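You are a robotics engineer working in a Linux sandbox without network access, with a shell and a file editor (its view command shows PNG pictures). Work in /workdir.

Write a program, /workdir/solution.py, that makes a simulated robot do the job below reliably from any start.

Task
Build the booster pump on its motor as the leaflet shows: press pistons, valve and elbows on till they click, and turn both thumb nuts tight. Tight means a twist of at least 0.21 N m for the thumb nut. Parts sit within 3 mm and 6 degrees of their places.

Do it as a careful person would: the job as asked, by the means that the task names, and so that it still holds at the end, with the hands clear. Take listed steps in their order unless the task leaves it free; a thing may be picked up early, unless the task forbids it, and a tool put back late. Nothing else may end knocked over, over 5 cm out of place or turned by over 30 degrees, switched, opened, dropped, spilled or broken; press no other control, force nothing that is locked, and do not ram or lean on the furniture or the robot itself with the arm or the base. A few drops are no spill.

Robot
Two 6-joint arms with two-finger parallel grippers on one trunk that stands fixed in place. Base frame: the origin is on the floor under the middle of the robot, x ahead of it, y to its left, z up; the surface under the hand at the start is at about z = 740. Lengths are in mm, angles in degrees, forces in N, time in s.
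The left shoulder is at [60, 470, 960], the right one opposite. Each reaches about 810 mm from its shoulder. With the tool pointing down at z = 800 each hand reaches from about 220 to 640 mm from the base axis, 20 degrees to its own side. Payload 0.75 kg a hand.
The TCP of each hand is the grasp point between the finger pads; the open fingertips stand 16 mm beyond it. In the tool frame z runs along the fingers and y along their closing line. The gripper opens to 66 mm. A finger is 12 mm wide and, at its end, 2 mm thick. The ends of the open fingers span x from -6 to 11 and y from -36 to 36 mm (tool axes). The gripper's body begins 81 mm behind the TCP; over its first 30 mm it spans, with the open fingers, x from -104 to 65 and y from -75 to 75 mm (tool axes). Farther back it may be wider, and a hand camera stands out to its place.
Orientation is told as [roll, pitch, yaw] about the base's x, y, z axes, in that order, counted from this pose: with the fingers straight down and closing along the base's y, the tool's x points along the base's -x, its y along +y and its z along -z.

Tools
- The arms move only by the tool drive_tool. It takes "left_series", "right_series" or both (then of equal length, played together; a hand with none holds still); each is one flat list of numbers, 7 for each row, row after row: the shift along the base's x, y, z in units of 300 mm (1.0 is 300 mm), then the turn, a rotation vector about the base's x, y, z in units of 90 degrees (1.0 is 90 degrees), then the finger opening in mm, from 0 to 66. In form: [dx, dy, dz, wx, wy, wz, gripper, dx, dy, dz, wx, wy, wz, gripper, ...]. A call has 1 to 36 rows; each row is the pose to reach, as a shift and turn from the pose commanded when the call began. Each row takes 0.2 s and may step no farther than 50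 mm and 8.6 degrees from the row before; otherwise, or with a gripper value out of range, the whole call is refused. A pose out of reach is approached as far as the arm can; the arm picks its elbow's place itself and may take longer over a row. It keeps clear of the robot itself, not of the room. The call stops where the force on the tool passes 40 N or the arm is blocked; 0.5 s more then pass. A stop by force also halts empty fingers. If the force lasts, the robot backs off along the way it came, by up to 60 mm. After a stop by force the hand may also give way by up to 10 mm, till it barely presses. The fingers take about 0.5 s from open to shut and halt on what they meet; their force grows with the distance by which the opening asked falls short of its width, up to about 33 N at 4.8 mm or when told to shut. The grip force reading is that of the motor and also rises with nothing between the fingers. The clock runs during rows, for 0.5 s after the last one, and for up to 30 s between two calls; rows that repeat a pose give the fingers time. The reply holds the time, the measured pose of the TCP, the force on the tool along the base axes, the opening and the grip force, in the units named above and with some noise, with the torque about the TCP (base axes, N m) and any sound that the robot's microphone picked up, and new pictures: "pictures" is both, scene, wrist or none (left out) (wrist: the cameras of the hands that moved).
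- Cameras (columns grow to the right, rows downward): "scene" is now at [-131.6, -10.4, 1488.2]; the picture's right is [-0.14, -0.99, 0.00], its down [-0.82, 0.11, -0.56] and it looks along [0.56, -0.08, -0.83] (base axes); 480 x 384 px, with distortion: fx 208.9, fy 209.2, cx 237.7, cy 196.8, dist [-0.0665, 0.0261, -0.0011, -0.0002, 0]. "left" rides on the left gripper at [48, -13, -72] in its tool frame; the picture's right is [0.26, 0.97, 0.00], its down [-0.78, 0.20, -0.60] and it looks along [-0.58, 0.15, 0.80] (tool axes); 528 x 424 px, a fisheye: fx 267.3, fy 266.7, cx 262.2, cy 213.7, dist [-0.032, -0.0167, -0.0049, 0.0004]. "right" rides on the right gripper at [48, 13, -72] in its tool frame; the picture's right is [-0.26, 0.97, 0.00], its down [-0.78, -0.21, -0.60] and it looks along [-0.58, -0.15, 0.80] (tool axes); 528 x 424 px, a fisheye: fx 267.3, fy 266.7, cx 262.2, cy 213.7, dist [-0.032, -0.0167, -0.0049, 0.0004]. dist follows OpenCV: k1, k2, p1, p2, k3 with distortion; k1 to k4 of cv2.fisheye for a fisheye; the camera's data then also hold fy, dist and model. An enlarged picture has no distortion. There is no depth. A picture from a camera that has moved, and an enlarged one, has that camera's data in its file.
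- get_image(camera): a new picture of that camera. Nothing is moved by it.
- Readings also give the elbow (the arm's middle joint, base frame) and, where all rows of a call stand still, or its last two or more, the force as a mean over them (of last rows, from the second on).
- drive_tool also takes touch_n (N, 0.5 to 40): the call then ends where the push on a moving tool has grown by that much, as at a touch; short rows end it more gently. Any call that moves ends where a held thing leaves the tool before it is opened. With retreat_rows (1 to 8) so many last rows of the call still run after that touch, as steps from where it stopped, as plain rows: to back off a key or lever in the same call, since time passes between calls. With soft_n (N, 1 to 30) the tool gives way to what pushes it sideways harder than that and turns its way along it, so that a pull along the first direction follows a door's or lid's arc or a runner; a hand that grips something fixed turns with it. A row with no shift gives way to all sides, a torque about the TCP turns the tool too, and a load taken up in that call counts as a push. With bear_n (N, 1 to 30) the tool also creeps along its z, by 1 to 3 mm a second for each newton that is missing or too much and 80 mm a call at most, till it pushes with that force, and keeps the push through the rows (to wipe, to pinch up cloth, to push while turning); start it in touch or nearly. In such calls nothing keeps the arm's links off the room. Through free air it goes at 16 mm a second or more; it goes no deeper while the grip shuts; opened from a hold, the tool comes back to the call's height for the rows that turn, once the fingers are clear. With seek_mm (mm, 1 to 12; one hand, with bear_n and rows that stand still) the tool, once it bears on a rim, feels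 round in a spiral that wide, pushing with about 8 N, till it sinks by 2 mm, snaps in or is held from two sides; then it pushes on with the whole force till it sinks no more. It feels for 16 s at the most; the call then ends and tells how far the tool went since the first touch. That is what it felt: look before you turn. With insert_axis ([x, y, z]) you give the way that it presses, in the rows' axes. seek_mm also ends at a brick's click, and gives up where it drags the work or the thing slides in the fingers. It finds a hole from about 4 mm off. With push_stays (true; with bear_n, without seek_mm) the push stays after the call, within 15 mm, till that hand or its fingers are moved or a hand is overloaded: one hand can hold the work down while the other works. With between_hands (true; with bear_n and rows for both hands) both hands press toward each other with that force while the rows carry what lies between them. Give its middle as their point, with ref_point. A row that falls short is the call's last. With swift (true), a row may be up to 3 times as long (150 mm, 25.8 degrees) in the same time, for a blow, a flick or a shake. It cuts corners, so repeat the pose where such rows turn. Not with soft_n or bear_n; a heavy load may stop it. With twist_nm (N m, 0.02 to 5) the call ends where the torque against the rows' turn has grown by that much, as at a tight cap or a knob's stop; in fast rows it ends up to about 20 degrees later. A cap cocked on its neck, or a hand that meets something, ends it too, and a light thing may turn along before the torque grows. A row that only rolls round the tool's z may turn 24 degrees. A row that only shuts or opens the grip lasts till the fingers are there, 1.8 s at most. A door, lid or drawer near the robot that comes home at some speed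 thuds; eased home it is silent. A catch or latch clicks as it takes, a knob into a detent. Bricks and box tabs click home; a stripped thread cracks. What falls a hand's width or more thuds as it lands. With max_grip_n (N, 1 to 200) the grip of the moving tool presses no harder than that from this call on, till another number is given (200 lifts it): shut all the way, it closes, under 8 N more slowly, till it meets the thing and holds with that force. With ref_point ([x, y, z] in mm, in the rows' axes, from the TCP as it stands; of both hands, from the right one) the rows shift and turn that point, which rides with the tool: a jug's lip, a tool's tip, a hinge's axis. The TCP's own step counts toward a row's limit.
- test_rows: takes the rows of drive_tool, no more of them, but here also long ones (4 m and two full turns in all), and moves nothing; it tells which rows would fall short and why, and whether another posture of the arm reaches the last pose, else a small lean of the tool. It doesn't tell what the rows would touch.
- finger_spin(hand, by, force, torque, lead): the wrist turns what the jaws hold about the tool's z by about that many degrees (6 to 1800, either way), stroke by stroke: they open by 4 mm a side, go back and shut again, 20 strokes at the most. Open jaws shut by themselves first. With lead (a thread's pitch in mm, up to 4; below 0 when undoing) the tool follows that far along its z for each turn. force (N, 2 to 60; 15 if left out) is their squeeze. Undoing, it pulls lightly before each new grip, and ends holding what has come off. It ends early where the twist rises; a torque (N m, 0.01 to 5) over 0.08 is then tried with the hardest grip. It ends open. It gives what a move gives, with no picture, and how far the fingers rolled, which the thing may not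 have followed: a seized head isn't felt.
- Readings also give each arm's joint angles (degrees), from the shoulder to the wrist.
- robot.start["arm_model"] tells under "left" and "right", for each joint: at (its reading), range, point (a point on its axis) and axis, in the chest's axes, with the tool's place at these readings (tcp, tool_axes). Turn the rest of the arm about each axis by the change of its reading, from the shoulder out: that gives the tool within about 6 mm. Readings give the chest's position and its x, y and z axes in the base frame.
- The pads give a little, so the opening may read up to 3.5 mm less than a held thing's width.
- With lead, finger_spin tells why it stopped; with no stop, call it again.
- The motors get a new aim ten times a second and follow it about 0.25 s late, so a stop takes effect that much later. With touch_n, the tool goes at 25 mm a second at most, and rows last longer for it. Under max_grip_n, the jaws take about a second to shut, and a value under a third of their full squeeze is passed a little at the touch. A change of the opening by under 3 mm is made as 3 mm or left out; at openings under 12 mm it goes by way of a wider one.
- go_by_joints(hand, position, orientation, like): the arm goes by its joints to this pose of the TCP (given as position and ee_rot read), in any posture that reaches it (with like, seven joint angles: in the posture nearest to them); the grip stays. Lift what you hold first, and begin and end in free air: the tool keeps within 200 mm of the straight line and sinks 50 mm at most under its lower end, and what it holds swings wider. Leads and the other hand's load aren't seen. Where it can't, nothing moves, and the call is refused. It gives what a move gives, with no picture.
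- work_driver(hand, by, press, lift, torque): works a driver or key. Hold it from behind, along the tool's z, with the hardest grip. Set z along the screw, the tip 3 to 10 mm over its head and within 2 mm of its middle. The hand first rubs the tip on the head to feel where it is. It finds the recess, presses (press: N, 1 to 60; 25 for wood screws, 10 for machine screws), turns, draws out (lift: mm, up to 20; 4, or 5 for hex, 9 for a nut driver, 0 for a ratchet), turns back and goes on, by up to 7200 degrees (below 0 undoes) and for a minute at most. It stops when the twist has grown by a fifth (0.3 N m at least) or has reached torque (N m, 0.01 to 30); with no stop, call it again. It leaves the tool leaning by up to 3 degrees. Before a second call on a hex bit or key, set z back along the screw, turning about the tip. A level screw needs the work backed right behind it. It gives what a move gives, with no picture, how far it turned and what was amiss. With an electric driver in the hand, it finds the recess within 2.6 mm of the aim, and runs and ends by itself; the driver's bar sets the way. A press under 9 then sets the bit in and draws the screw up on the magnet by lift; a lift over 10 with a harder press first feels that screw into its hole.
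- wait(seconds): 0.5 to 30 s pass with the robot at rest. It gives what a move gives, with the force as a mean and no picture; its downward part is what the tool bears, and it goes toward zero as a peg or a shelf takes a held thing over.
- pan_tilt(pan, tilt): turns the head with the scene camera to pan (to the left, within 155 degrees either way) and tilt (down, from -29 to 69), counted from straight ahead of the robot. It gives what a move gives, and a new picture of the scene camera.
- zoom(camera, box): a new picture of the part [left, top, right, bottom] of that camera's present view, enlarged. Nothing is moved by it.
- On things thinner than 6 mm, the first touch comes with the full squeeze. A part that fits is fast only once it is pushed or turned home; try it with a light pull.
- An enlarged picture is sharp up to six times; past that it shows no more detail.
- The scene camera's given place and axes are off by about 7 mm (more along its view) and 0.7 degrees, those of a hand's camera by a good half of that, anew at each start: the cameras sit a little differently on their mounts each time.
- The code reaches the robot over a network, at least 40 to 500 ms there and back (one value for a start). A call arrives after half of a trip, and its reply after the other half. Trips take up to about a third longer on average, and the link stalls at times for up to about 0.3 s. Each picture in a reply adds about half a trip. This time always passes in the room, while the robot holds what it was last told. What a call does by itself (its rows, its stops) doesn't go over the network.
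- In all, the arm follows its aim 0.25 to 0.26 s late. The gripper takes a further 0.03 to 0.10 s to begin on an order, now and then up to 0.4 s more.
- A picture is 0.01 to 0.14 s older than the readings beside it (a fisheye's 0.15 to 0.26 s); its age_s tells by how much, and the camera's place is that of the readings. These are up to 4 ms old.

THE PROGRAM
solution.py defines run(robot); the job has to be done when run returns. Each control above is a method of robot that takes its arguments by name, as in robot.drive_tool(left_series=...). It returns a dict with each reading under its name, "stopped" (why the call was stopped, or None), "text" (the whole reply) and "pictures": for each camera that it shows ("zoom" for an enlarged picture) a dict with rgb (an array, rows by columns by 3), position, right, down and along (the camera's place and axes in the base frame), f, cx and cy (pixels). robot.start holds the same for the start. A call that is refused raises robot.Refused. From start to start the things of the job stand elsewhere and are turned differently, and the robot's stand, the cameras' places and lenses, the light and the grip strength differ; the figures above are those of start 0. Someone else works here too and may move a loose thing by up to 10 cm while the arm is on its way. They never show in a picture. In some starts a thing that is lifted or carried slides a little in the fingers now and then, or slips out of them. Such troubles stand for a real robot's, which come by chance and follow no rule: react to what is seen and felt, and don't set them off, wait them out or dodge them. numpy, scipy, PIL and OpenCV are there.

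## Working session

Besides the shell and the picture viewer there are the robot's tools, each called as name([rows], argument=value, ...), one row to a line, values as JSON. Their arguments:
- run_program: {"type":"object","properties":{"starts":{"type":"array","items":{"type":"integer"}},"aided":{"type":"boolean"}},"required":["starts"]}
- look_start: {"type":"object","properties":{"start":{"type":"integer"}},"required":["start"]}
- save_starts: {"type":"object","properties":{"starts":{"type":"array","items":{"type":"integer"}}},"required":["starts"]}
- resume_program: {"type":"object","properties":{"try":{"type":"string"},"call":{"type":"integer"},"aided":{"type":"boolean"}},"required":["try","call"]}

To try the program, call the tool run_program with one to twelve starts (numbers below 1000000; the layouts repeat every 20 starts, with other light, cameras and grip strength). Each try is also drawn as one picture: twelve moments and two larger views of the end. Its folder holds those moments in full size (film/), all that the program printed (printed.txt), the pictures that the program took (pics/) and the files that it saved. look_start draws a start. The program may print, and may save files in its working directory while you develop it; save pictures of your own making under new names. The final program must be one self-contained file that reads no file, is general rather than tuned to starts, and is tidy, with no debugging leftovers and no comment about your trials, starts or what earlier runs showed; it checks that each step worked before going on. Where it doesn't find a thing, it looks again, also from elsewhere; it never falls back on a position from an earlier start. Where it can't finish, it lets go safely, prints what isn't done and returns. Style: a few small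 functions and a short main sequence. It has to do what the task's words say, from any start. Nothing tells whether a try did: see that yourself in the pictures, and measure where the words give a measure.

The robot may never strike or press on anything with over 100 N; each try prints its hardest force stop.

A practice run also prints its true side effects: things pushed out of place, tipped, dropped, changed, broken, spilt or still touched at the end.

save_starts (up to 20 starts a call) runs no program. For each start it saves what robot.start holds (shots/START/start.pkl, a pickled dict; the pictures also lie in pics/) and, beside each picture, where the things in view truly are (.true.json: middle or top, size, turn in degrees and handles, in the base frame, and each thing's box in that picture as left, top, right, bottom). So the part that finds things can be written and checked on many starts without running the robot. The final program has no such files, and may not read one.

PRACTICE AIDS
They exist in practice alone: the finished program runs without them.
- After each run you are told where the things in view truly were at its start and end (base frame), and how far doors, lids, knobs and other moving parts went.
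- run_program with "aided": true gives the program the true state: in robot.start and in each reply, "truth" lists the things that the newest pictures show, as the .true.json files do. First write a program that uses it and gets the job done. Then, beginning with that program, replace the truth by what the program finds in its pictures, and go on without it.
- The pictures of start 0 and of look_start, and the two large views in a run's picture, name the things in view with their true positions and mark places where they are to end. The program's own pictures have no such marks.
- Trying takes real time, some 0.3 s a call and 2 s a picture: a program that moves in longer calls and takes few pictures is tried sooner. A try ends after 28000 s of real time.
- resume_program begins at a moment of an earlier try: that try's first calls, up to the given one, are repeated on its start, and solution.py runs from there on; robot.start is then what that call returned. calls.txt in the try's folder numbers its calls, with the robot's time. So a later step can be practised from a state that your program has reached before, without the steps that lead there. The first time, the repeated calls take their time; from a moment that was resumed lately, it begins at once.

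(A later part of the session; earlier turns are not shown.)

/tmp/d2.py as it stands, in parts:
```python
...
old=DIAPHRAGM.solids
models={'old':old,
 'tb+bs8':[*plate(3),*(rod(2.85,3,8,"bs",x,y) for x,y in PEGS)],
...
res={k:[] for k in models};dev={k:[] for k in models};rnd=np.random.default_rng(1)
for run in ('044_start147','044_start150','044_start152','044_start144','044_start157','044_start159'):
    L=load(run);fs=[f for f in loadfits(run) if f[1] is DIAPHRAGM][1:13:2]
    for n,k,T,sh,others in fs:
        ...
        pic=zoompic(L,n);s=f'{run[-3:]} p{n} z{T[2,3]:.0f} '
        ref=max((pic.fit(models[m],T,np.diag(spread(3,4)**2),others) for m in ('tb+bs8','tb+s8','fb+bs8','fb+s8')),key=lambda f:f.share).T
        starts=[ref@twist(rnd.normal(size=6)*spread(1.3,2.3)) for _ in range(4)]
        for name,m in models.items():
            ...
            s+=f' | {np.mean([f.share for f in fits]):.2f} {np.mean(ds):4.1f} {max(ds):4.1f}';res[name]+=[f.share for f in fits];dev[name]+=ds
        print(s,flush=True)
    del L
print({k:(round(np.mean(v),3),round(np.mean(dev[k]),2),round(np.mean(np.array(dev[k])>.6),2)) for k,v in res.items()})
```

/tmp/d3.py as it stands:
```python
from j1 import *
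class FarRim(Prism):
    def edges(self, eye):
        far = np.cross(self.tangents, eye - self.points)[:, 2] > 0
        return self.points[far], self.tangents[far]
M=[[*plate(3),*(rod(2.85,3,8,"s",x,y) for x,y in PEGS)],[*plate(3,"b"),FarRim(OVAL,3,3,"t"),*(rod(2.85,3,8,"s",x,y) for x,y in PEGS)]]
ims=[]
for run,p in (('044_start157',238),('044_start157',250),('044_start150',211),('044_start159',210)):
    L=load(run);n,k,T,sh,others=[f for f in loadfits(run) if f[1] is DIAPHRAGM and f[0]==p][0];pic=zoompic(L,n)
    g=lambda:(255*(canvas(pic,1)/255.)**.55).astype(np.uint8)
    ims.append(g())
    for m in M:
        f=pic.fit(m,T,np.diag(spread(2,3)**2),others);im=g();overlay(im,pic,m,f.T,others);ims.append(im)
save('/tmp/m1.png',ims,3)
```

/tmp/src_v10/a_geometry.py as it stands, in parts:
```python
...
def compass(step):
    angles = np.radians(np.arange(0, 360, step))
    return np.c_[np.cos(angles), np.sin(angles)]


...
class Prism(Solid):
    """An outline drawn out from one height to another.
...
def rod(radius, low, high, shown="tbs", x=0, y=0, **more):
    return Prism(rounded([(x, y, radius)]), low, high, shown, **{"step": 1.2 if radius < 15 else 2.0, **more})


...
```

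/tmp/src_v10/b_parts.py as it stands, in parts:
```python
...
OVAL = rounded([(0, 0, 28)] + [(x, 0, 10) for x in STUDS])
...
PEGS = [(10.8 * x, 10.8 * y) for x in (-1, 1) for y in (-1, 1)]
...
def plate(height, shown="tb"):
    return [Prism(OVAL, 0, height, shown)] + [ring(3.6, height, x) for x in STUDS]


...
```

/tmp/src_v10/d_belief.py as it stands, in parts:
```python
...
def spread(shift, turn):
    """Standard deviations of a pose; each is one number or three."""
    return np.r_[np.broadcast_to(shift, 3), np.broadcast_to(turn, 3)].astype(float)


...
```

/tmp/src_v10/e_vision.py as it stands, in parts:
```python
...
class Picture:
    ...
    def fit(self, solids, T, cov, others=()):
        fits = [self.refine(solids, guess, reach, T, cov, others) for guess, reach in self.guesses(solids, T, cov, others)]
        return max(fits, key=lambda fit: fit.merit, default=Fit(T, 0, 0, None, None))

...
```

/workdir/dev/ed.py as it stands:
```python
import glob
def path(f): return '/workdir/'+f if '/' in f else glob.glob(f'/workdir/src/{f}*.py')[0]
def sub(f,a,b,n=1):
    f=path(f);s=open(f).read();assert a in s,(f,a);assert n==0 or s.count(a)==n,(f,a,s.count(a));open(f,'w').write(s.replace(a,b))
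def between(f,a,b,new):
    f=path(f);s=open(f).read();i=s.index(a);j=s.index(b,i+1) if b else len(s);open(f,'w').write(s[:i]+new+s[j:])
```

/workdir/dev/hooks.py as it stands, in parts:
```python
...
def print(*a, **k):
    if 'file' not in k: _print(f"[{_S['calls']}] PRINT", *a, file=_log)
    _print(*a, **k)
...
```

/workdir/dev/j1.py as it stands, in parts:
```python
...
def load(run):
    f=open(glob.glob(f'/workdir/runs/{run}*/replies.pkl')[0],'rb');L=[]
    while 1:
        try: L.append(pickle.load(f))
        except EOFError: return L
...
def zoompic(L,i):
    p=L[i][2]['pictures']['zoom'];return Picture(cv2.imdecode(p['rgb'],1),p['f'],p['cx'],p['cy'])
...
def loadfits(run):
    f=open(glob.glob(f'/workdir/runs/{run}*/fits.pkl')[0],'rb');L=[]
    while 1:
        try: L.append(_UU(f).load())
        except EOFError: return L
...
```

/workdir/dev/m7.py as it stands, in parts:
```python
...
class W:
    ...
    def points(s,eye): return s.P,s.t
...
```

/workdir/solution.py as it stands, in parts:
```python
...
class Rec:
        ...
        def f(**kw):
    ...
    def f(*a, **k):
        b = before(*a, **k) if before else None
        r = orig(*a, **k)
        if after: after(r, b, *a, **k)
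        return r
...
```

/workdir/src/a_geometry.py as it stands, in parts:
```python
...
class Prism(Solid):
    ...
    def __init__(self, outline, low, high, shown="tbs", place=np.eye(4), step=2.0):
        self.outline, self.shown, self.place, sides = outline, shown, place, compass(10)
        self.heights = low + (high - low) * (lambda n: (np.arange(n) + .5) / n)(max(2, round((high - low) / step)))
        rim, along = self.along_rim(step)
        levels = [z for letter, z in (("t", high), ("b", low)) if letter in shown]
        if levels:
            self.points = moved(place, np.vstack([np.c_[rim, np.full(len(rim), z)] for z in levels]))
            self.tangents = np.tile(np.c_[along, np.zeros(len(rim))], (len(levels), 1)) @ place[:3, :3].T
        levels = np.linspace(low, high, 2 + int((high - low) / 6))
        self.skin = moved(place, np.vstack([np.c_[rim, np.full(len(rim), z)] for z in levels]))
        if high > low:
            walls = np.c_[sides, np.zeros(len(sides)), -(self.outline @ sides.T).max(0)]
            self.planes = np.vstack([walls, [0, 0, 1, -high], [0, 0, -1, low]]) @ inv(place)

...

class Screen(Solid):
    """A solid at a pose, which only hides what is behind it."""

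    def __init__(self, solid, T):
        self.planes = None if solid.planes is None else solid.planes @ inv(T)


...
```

View /tmp/m1.png

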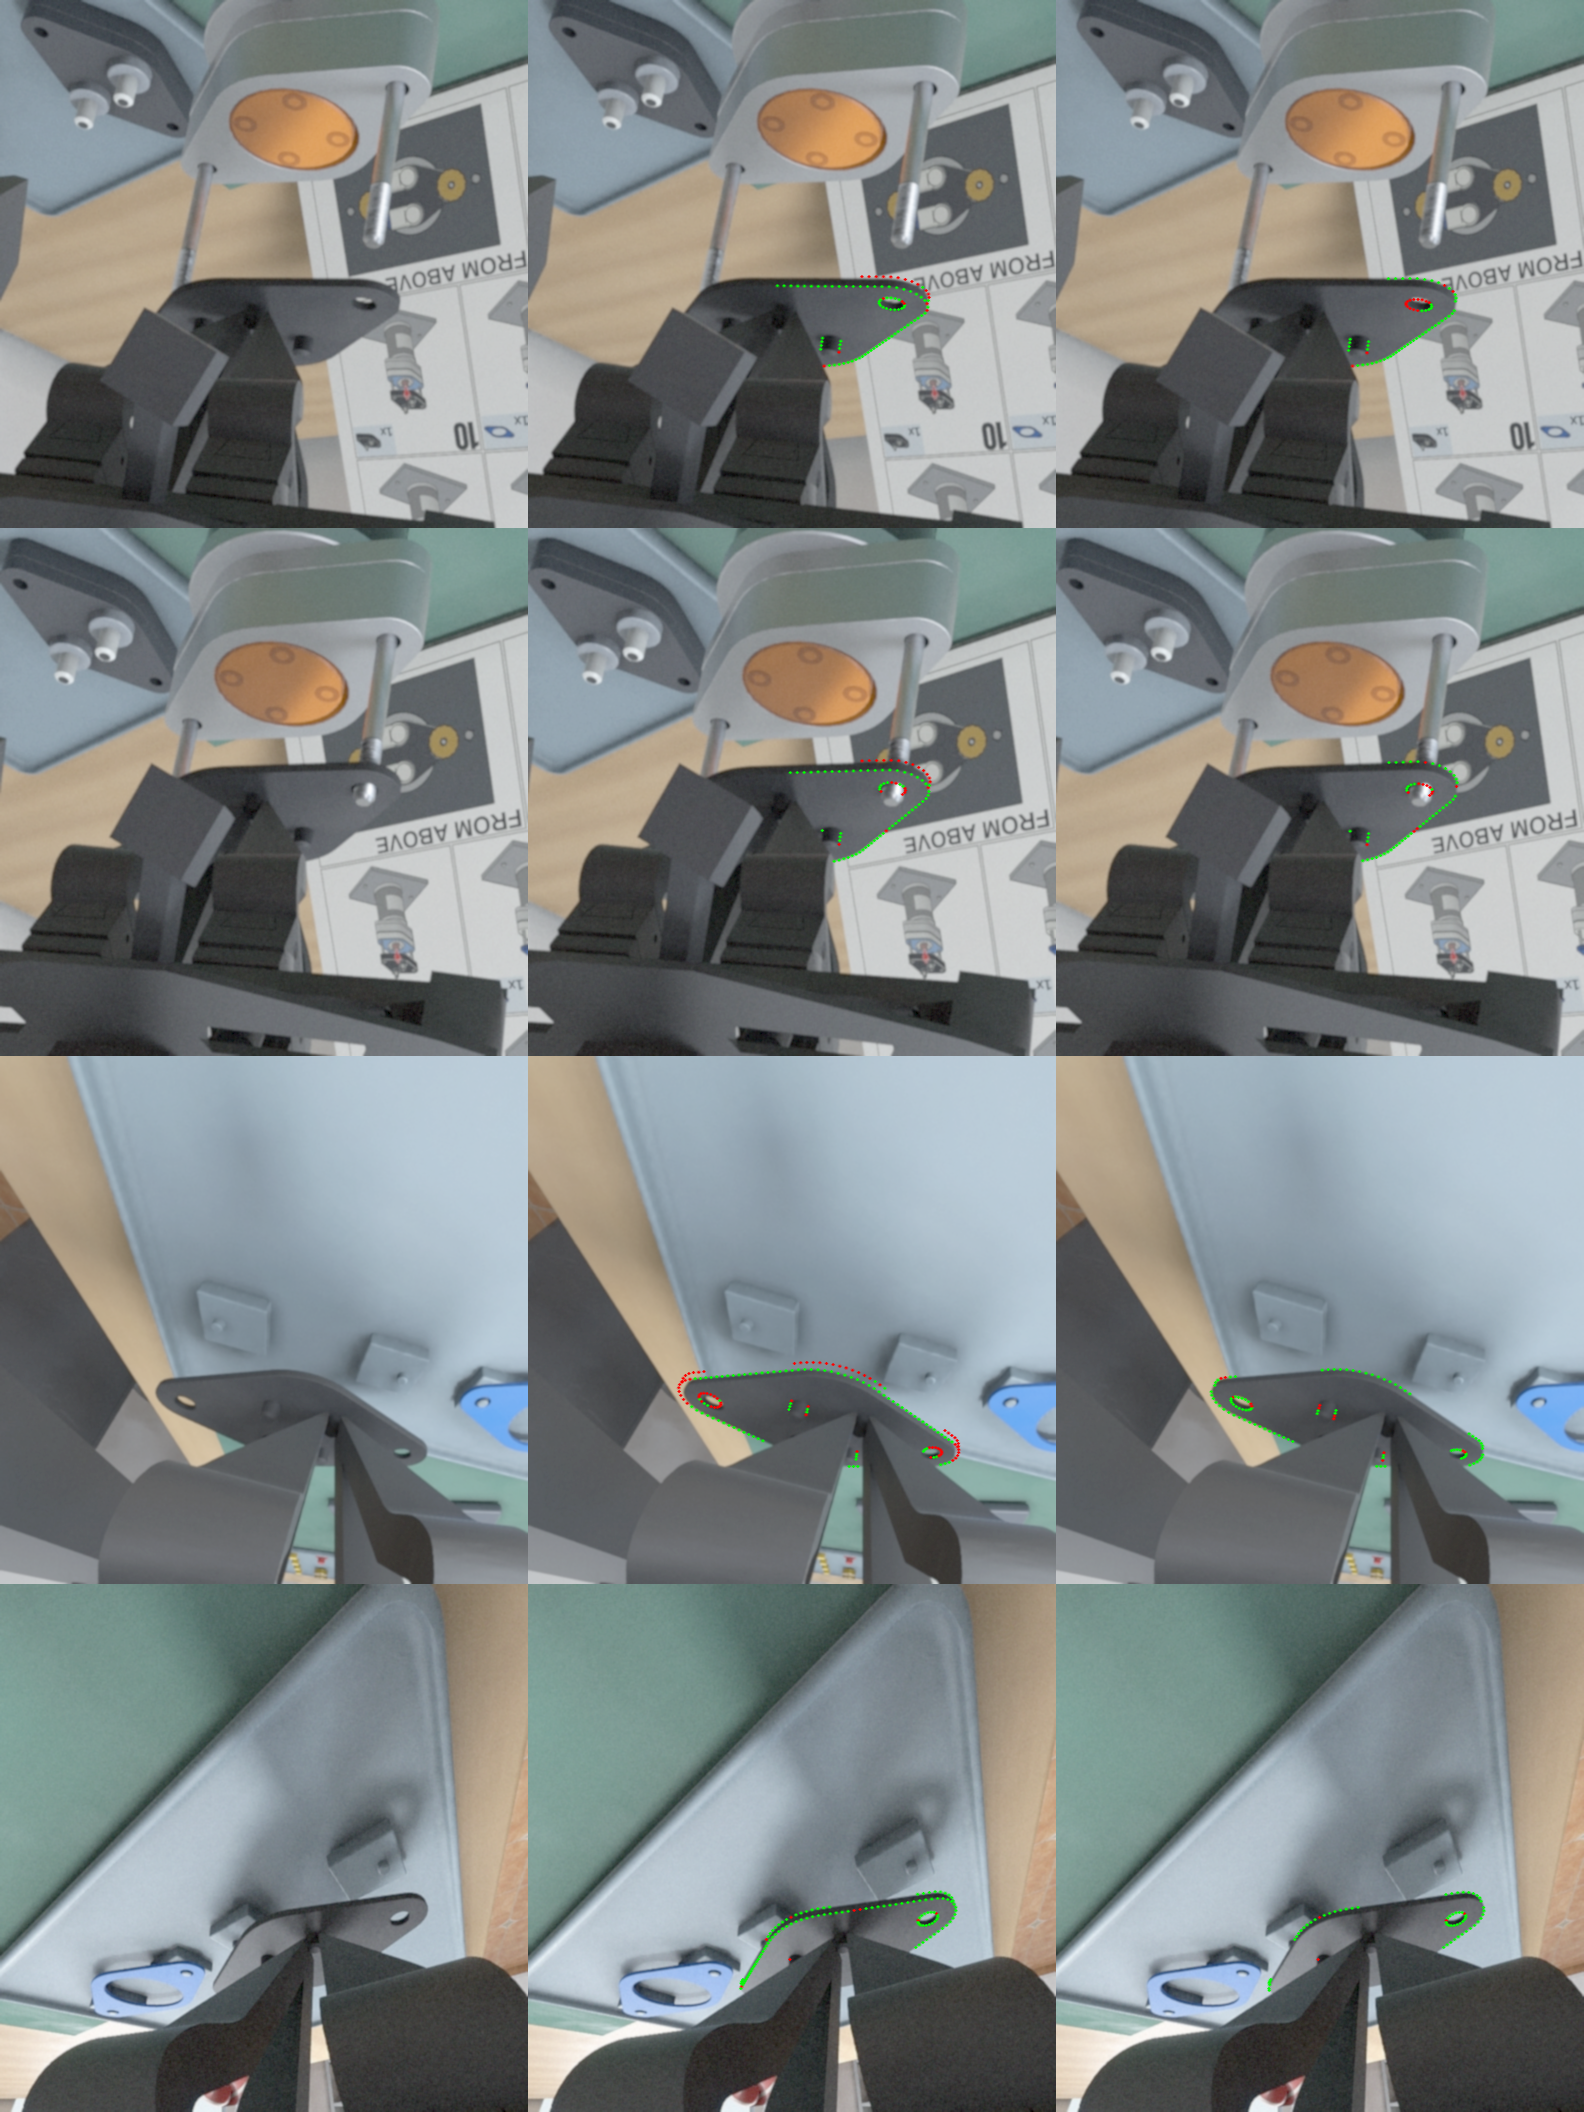

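```bash
cd /workdir; cp -r src /tmp/src_v10b; cat > /tmp/e.py <<'E'
from ed import *
sub('a','''        self.outline, self.shown, self.place, sides = outline, shown, place, compass(10)
''','''        self.outline, self.shown, self.place = outline, shown, place
''')
sub('a','''            walls = np.c_[sides,''','''            flats = np.array([[y, -x] / np.hypot(x, y) for x, y in np.roll(outline, -1, 0) - outline if np.hypot(x, y) > 10])
            sides = np.vstack([compass(10), *flats])
            walls = np.c_[sides,''')
sub('a','''class Screen(Solid):''','''class FarRim(Prism):
    """The far half of a rim, for a plate so dark that it shows only against what lies behind it."""

    def edges(self, eye):
        far = np.cross(self.tangents, eye - self.points)[:, 2] > 0
        return self.points[far], self.tangents[far]


class Screen(Solid):''')
E
dev/py /tmp/e.py; sed -i '/^class FarRim/,/return self.points\[far\]/d' /tmp/d2.py /tmp/d3.py; (time dev/py /tmp/d2.py) 2>&1 | tail -42 | cut -c1-130 &
cat > /tmp/d4.py <<'E'
from j1 import *
ns={}
for _f in sorted(glob.glob('/tmp/src_v10b/[ab]*.py')): exec(open(_f).read(),ns)
import collections
R=collections.defaultdict(list)
for run in ('044_start150','044_start152','044_start157','044_start159'):
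    L=load(run);F=loadfits(run)
    for name in ('MOTOR','HOUSING','VALVE_PLATE','HEAD'):
        K=globals()[name];fs=[f for f in F if f[1] is K and f[2][2,3]<600];fs=fs[::max(1,len(fs)//12)]
        for n,k,T,sh,others in fs:
            if 'zoom' not in L[n][2].get('pictures',{}): continue
            pic=zoompic(L,n);cov=np.diag(spread(.5,.5)**2)
            a=pic.fit(ns[name].solids,T,cov,others);b=pic.fit(K.solids,T,cov,others)
            R[name].append((a.share,b.share,norm((a.T-b.T)[:2,3])))
    del L
for k,v in R.items(): v=np.array(v);print(k,len(v),v.mean(0),'min diff',np.sort(v[:,1]-v[:,0])[:4],'max shift',np.sort(v[:,2])[-3:])
E
dev/py /tmp/d4.py > /tmp/d4.out 2>&1; wait; cat /tmp/d4.out
```

```text
147 p172 z137  | 0.74  0.7  1.1 | 0.84  0.0  0.0 | 0.89  0.0  0.0 | 0.85  0.0  0.0 | 0.91  0.0  0.0
147 p180 z103  | 0.73  0.3  0.7 | 0.87  0.0  0.1 | 0.91  0.0  0.1 | 0.86  0.1  0.1 | 0.90  0.1  0.1
147 p188 z302  | 0.69  0.2  0.2 | 0.87  0.1  0.2 | 0.90  0.1  0.1 | 0.84  0.0  0.1 | 0.88  0.0  0.1
147 p191 z302  | 0.69  0.2  0.2 | 0.85  0.1  0.1 | 0.88  0.1  0.1 | 0.85  0.1  0.1 | 0.89  0.0  0.1
147 p205 z302  | 0.69  0.2  0.2 | 0.84  0.1  0.2 | 0.88  0.1  0.2 | 0.85  0.1  0.1 | 0.89  0.0  0.1
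147 p219 z103  | 0.58  1.7  3.5 | 0.71  0.7  2.7 | 0.74  0.7  2.7 | 0.75  0.6  2.2 | 0.79  0.5  1.7
150 p202 z144  | 0.69  0.2  0.2 | 0.78  0.1  0.1 | 0.82  0.1  0.1 | 0.79  0.0  0.1 | 0.85  0.0  0.1
150 p211 z116  | 0.62  0.8  1.4 | 0.71  0.5  1.8 | 0.76  0.5  1.8 | 0.83  0.1  0.2 | 0.89  0.1  0.2
150 p218 z300  | 0.74  0.2  0.2 | 0.85  0.0  0.1 | 0.87  0.0  0.1 | 0.82  0.1  0.1 | 0.86  0.1  0.1
150 p239 z117  | 0.48  1.7  1.9 | 0.80  0.1  0.2 | 0.84  0.1  0.2 | 0.81  0.1  0.1 | 0.86  0.1  0.1
150 p242 z117  | 0.64  0.7  1.9 | 0.80  0.1  0.1 | 0.85  0.1  0.1 | 0.82  0.0  0.1 | 0.89  0.0  0.1
150 p257 z117  | 0.53  1.6  1.9 | 0.82  0.1  0.2 | 0.85  0.1  0.2 | 0.81  0.1  0.3 | 0.85  0.1  0.3
152 p238 z105  | 0.73  0.1  0.1 | 0.81  0.0  0.0 | 0.82  0.0  0.0 | 0.74  0.9  3.0 | 0.73  2.2  2.9
152 p246 z94  | 0.75  0.5  0.8 | 0.80  0.6  0.8 | 0.82  0.4  0.8 | 0.80  0.2  0.4 | 0.86  0.3  0.4
152 p257 z299  | 0.71  0.4  0.5 | 0.81  0.0  0.1 | 0.83  0.0  0.0 | 0.84  0.0  0.0 | 0.88  0.0  0.0
152 p263 z300  | 0.70  0.4  0.5 | 0.78  0.0  0.0 | 0.82  0.0  0.0 | 0.81  0.0  0.0 | 0.86  0.0  0.0
152 p279 z301  | 0.70  0.5  0.5 | 0.80  0.0  0.0 | 0.82  0.0  0.0 | 0.82  0.0  0.0 | 0.86  0.0  0.0
152 p282 z302  | 0.71  0.3  0.4 | 0.80  0.0  0.1 | 0.82  0.0  0.1 | 0.83  0.0  0.0 | 0.86  0.0  0.0
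144 p192 z130  | 0.74  0.4  0.4 | 0.85  0.0  0.1 | 0.90  0.0  0.1 | 0.83  0.0  0.0 | 0.89  0.1  0.1
144 p200 z108  | 0.79  0.6  2.0 | 0.90  0.1  0.1 | 0.93  0.1  0.1 | 0.91  0.0  0.1 | 0.96  0.0  0.1
144 p204 z109  | 0.86  0.2  0.2 | 0.90  0.1  0.1 | 0.90  0.6  2.1 | 0.89  0.0  0.1 | 0.89  0.6  2.2
144 p225 z114  | 0.81  0.3  0.3 | 0.88  0.2  0.2 | 0.90  0.3  0.3 | 0.89  0.1  0.1 | 0.92  0.0  0.1
144 p239 z107  | 0.80  0.3  0.4 | 0.83  0.2  0.4 | 0.86  0.1  0.4 | 0.85  0.1  0.4 | 0.89  0.1  0.4
144 p242 z107  | 0.78  0.9  2.4 | 0.84  0.2  0.5 | 0.86  0.2  0.5 | 0.80  0.6  2.1 | 0.89  0.1  0.2
157 p218 z129  | 0.69  0.7  2.4 | 0.84  0.1  0.1 | 0.86  0.1  0.1 | 0.84  0.1  0.1 | 0.87  0.1  0.2
157 p229 z109  | 0.89  0.4  0.5 | 0.95  0.1  0.3 | 0.95  0.2  0.3 | 0.90  0.2  0.5 | 0.92  0.2  0.4
157 p238 z291  | 0.79  0.5  0.6 | 0.73  0.6  0.9 | 0.74  0.5  0.8 | 0.80  0.2  0.3 | 0.83  0.3  0.5
157 p241 z294  | 0.82  0.6  0.7 | 0.73  0.6  0.9 | 0.73  0.6  0.8 | 0.86  0.5  0.9 | 0.91  0.3  0.5
157 p250 z298  | 0.78  0.5  0.5 | 0.67  0.5  0.9 | 0.62  0.8  1.7 | 0.81  0.3  0.8 | 0.78  0.7  2.1
157 p255 z312  | 0.65  0.1  0.1 | 0.78  0.4  1.5 | 0.82  0.1  0.1 | 0.74  0.7  1.4 | 0.76  0.8  1.6
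159 p203 z134  | 0.74  0.1  0.1 | 0.86  0.0  0.0 | 0.87  0.0  0.1 | 0.81  0.1  0.1 | 0.80  0.2  0.7
159 p210 z110  | 0.86  0.6  1.5 | 0.93  0.2  0.4 | 0.93  0.3  0.6 | 0.91  0.2  0.4 | 0.92  0.6  1.2
159 p219 z296  | 0.74  0.3  0.3 | 0.79  0.2  0.3 | 0.84  0.2  0.3 | 0.81  0.0  0.1 | 0.88  0.0  0.1
159 p222 z297  | 0.79  0.3  0.3 | 0.83  0.3  0.3 | 0.86  0.3  0.3 | 0.84  0.1  0.1 | 0.87  0.1  0.1
159 p230 z301  | 0.75  0.3  0.3 | 0.80  0.2  0.3 | 0.81  0.4  0.4 | 0.82  0.0  0.1 | 0.89  0.0  0.1
159 p235 z314  | 0.66  0.1  0.2 | 0.80  0.1  0.1 | 0.82  0.1  0.1 | 0.79  0.1  0.2 | 0.82  0.1  0.1
{'old': (np.float64(0.723), np.float64(0.49), np.float64(0.18)), 'tb+bs8': (np.float64(0.819), np.float64(0.2), np.float64(0.08)),

real	1m50.493s
user	1m49.839s
sys	0m0.307s
MOTOR 50 [0.56 0.57 0.06] min diff [-0.04 -0.04 -0.03 -0.02] max shift [0.28 0.36 0.4 ]
HOUSING 62 [0.93 0.93 0.03] min diff [-0.06 -0.03 -0.03 -0.03] max shift [0.12 0.14 0.16]
VALVE_PLATE 79 [0.9  0.9  0.03] min diff [-0.08 -0.07 -0.02 -0.02] max shift [0.09 0.11 0.16]
HEAD 53 [0.82 0.84 0.05] min diff [-0.04 -0.02 -0.02 -0.02] max shift [0.25 0.28 0.42]
```

```bash
cd /workdir; python3 - <<'E'
s=open('/tmp/d2.py').read()
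i=s.index("models={");j=s.index("res={")
s=s[:i]+'''P=[rod(2.85,3,8,"bs",x,y) for x,y in PEGS]
models={'tb':[*plate(3),*P],'fb':[*plate(3,"b"),FarRim(OVAL,3,3,"t"),*P],
'both':[*plate(3),FarRim(OVAL,3,3,"t"),Prism(OVAL,0,0,"t"),*P],
'fbfine':[Prism(OVAL,0,3,"b",step=1.2),*plate(3)[1:],FarRim(OVAL,3,3,"t",step=1.2),*P]}
'''+s[j:]
s=s.replace("('tb+bs8','tb+s8','fb+bs8','fb+s8')","models").replace("[1:13:2]","[int(sys.argv[1]):15:2]").replace("print(s,flush=True)","max(max(dev[k][-4:]) for k in dev)>1 and print(s,flush=True)").replace("range(4)]","range(4)]")
s=s.replace("print({k:(round(np.mean(v),3),round(np.mean(dev[k]),2),round(np.mean(np.array(dev[k])>.6),2)) for k,v in res.items()})","for k,v in res.items(): print(k,f'{np.mean(v):.3f} {np.mean(dev[k]):.2f} {np.mean(np.array(dev[k])>.6):.3f} {np.mean(np.array(dev[k])>1.2):.3f}')")
open('/tmp/d5.py','w').write(s)
E
dev/py /tmp/d5.py 1 > /tmp/o1 2>&1 & dev/py /tmp/d5.py 2 > /tmp/o2 2>&1; wait; cat /tmp/o1 /tmp/o2
```

```text
147 p219 z103  | 0.71  0.8  2.7 | 0.75  0.5  1.8 | 0.76  0.6  2.3 | 0.81  0.5  1.7
150 p242 z117  | 0.71  0.4  1.5 | 0.80  0.1  0.3 | 0.86  0.0  0.1 | 0.86  0.0  0.1
157 p218 z129  | 0.84  0.0  0.0 | 0.84  0.1  0.1 | 0.86  0.0  0.1 | 0.83  0.7  2.5
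157 p229 z109  | 0.91  0.4  1.5 | 0.90  0.5  1.6 | 0.91  0.5  1.5 | 0.91  0.5  1.5
157 p250 z298  | 0.68  0.8  1.1 | 0.79  0.5  1.4 | 0.71  0.5  1.0 | 0.83  0.3  0.9
157 p255 z312  | 0.76  0.4  0.5 | 0.71  0.7  2.7 | 0.82  0.3  0.5 | 0.81  0.5  1.9
159 p203 z134  | 0.85  0.0  0.1 | 0.79  0.3  1.1 | 0.85  0.0  0.0 | 0.76  1.4  2.1
159 p230 z301  | 0.79  0.6  1.8 | 0.83  0.1  0.1 | 0.81  0.5  1.7 | 0.87  0.0  0.1
tb 0.807 0.22 0.083 0.024
fb 0.822 0.14 0.042 0.024
both 0.841 0.12 0.036 0.018
fbfine 0.854 0.15 0.048 0.042
157 p237 z109  | 0.83  0.6  1.2 | 0.87  0.5  1.5 | 0.80  0.5  1.9 | 0.90  0.5  1.7
157 p274 z311  | 0.64  0.4  0.5 | 0.65  0.6  2.0 | 0.70  0.1  0.1 | 0.76  0.1  0.1
159 p205 z116  | 0.86  0.0  0.0 | 0.72  0.8  2.2 | 0.84  0.0  0.0 | 0.75  0.5  1.0
159 p218 z109  | 0.83  0.6  1.7 | 0.84  0.3  0.8 | 0.84  0.3  0.9 | 0.87  0.2  0.4
159 p221 z110  | 0.77  0.6  1.8 | 0.83  0.4  1.1 | 0.86  0.1  0.2 | 0.87  0.1  0.1
159 p229 z110  | 0.80  0.7  1.1 | 0.84  0.5  1.2 | 0.80  0.7  1.6 | 0.83  0.7  1.4
159 p251 z116  | 0.81  0.8  1.2 | 0.81  0.8  1.2 | 0.86  0.7  1.1 | 0.84  0.7  1.4
159 p254 z111  | 0.88  1.6  4.0 | 0.88  1.6  4.0 | 0.88  1.3  3.4 | 0.89  1.5  4.0
tb 0.829 0.24 0.083 0.030
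fb 0.824 0.21 0.089 0.042
both 0.850 0.15 0.060 0.024
fbfine 0.856 0.17 0.071 0.036
```

```bash
cd /workdir; head -c 1500 runs/044_start147/calls.txt; echo; sed -n '100,103p' runs/044_start147/calls.txt | cut -c1-600; ls runs/044_start147/pics | wc -l; ls runs/044_start147/pics | head -12; head -c 700 runs/044_start147/pics/$(ls runs/044_start147/pics | grep json | sed -n 8p); cat dev/fake.py | head -40
```

```text
1 4.5 s drive_tool
2 8.2 s drive_tool
3 8.3 s zoom
4 8.5 s zoom
5 8.8 s zoom
6 9.1 s zoom
7 9.3 s zoom
8 9.5 s zoom
9 9.8 s zoom
10 10.0 s zoom
11 41.1 s drive_tool
12 41.3 s zoom
13 46.2 s drive_tool
14 46.3 s zoom
15 49.7 s drive_tool
16 49.9 s zoom
17 55.4 s drive_tool
18 55.5 s zoom
19 59.5 s drive_tool
20 59.7 s zoom
21 61.1 s drive_tool
22 61.3 s zoom
23 65.4 s drive_tool
24 70.6 s drive_tool
25 70.8 s zoom
26 74.0 s drive_tool
27 74.2 s zoom
28 79.5 s drive_tool
29 79.7 s zoom
30 84.0 s drive_tool
31 84.1 s zoom
32 90.2 s drive_tool
33 95.5 s drive_tool
34 95.7 s zoom
35 97.5 s drive_tool
36 97.6 s zoom
37 98.7 s drive_tool
38 100.0 s drive_tool
39 100.9 s drive_tool
40 102.1 s drive_tool
41 103.8 s drive_tool
42 104.0 s zoom
43 105.5 s drive_tool
44 110.8 s drive_tool
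45 111.0 s zoom
46 113.2 s drive_tool
47 114.1 s drive_tool
48 114.2 s zoom
49 114.5 s zoom
50 116.2 s drive_tool
51 116.3 s zoom
52 116.6 s zoom
53 118.1 s drive_tool
54 119.0 s drive_tool
55 119.8 s drive_tool
56 120.7 s drive_tool
57 121.5 s drive_tool
58 122.4 s drive_tool
59 123.3 s drive_tool
60 124.1 s drive_tool
61 125.0 s drive_tool
62 126.0 s drive_tool
63 126.8 s drive_tool
64 127.7 s drive_tool
65 128.8 s drive_tool
66 130.2 s drive_tool
67 130.4 s zoom
68 130.7 s zoom
69 134.6 s drive_tool
70 139.5 s drive_tool
71 139.7 s zoom
72 141.4 s drive_tool
73 141.6 s zoom
74 142.7 s drive_tool
75 143.9 s drive_tool
76 144.8 s drive_tool
77 146.6 s drive_tool
78 148.3 s drive_tool
79 148.4 s zoom
80 
100 171.0 s drive_tool
101 171.9 s drive_tool
102 172.7 s drive_tool
103 173.6 s drive_tool
750
000_left.json
000_left.png
000_right.json
000_right.png
000_scene.json
000_scene.png
004_zoom.json
004_zoom.png
005_zoom.json
005_zoom.png
006_zoom.json
006_zoom.png
{"position": [-130.2, -12.4, 1490.0], "right": [-0.1588, -0.9873, 0.0], "down": [-0.8004, 0.1287, -0.5855], "along": [0.578, -0.093, -0.8107], "f": 1119.3, "cx": 126.2, "cy": 371.2, "age_s": 0.027}from lib import *
class FakeRobot:
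    def __init__(s,n): s.start=pickle.load(open(f'/workdir/shots/{n}/start.pkl','rb'))
NAMES={k.name:k for k in KINDS};NAMES['pump motor']=MOTOR;NAMES['pump elbow']=ELBOW
def all_things(n):
    T={}
    for c in ('scene','left','right'):
        for t in json.load(open(f'/workdir/shots/{n}/pics/000_{c}.true.json'))['things']: T[(t['name'],tuple(t['centre']))]=t
    return list(T.values())
def true_pose(t):
    k=NAMES[t['name']];T=at(*t['centre'][:2],TABLE_Z+k.stands,t['yaw'])
    return T@at(-9.8) if k is ELBOW else T
REF=None
def fake_rig(n):
    rig=Rig(FakeRobot(n));things=all_things(n)
    things.sort(key=lambda t:KINDS.index(NAMES[t['name']]))
    def add(k,T):
        p=next(p for p in rig.lost if p.kind is k);p.put(None,T,spread(0,0));rig.lost.remove(p);rig.parts.append(p);return p
    for t in things:
        if any(p.kind is NAMES[t['name']] for p in rig.lost): e=add(NAMES[t['name']],true_pose(t))
    if rig.lost: add(ELBOW,e.T@at(58,30))
    assert not rig.lost
    return rig
```

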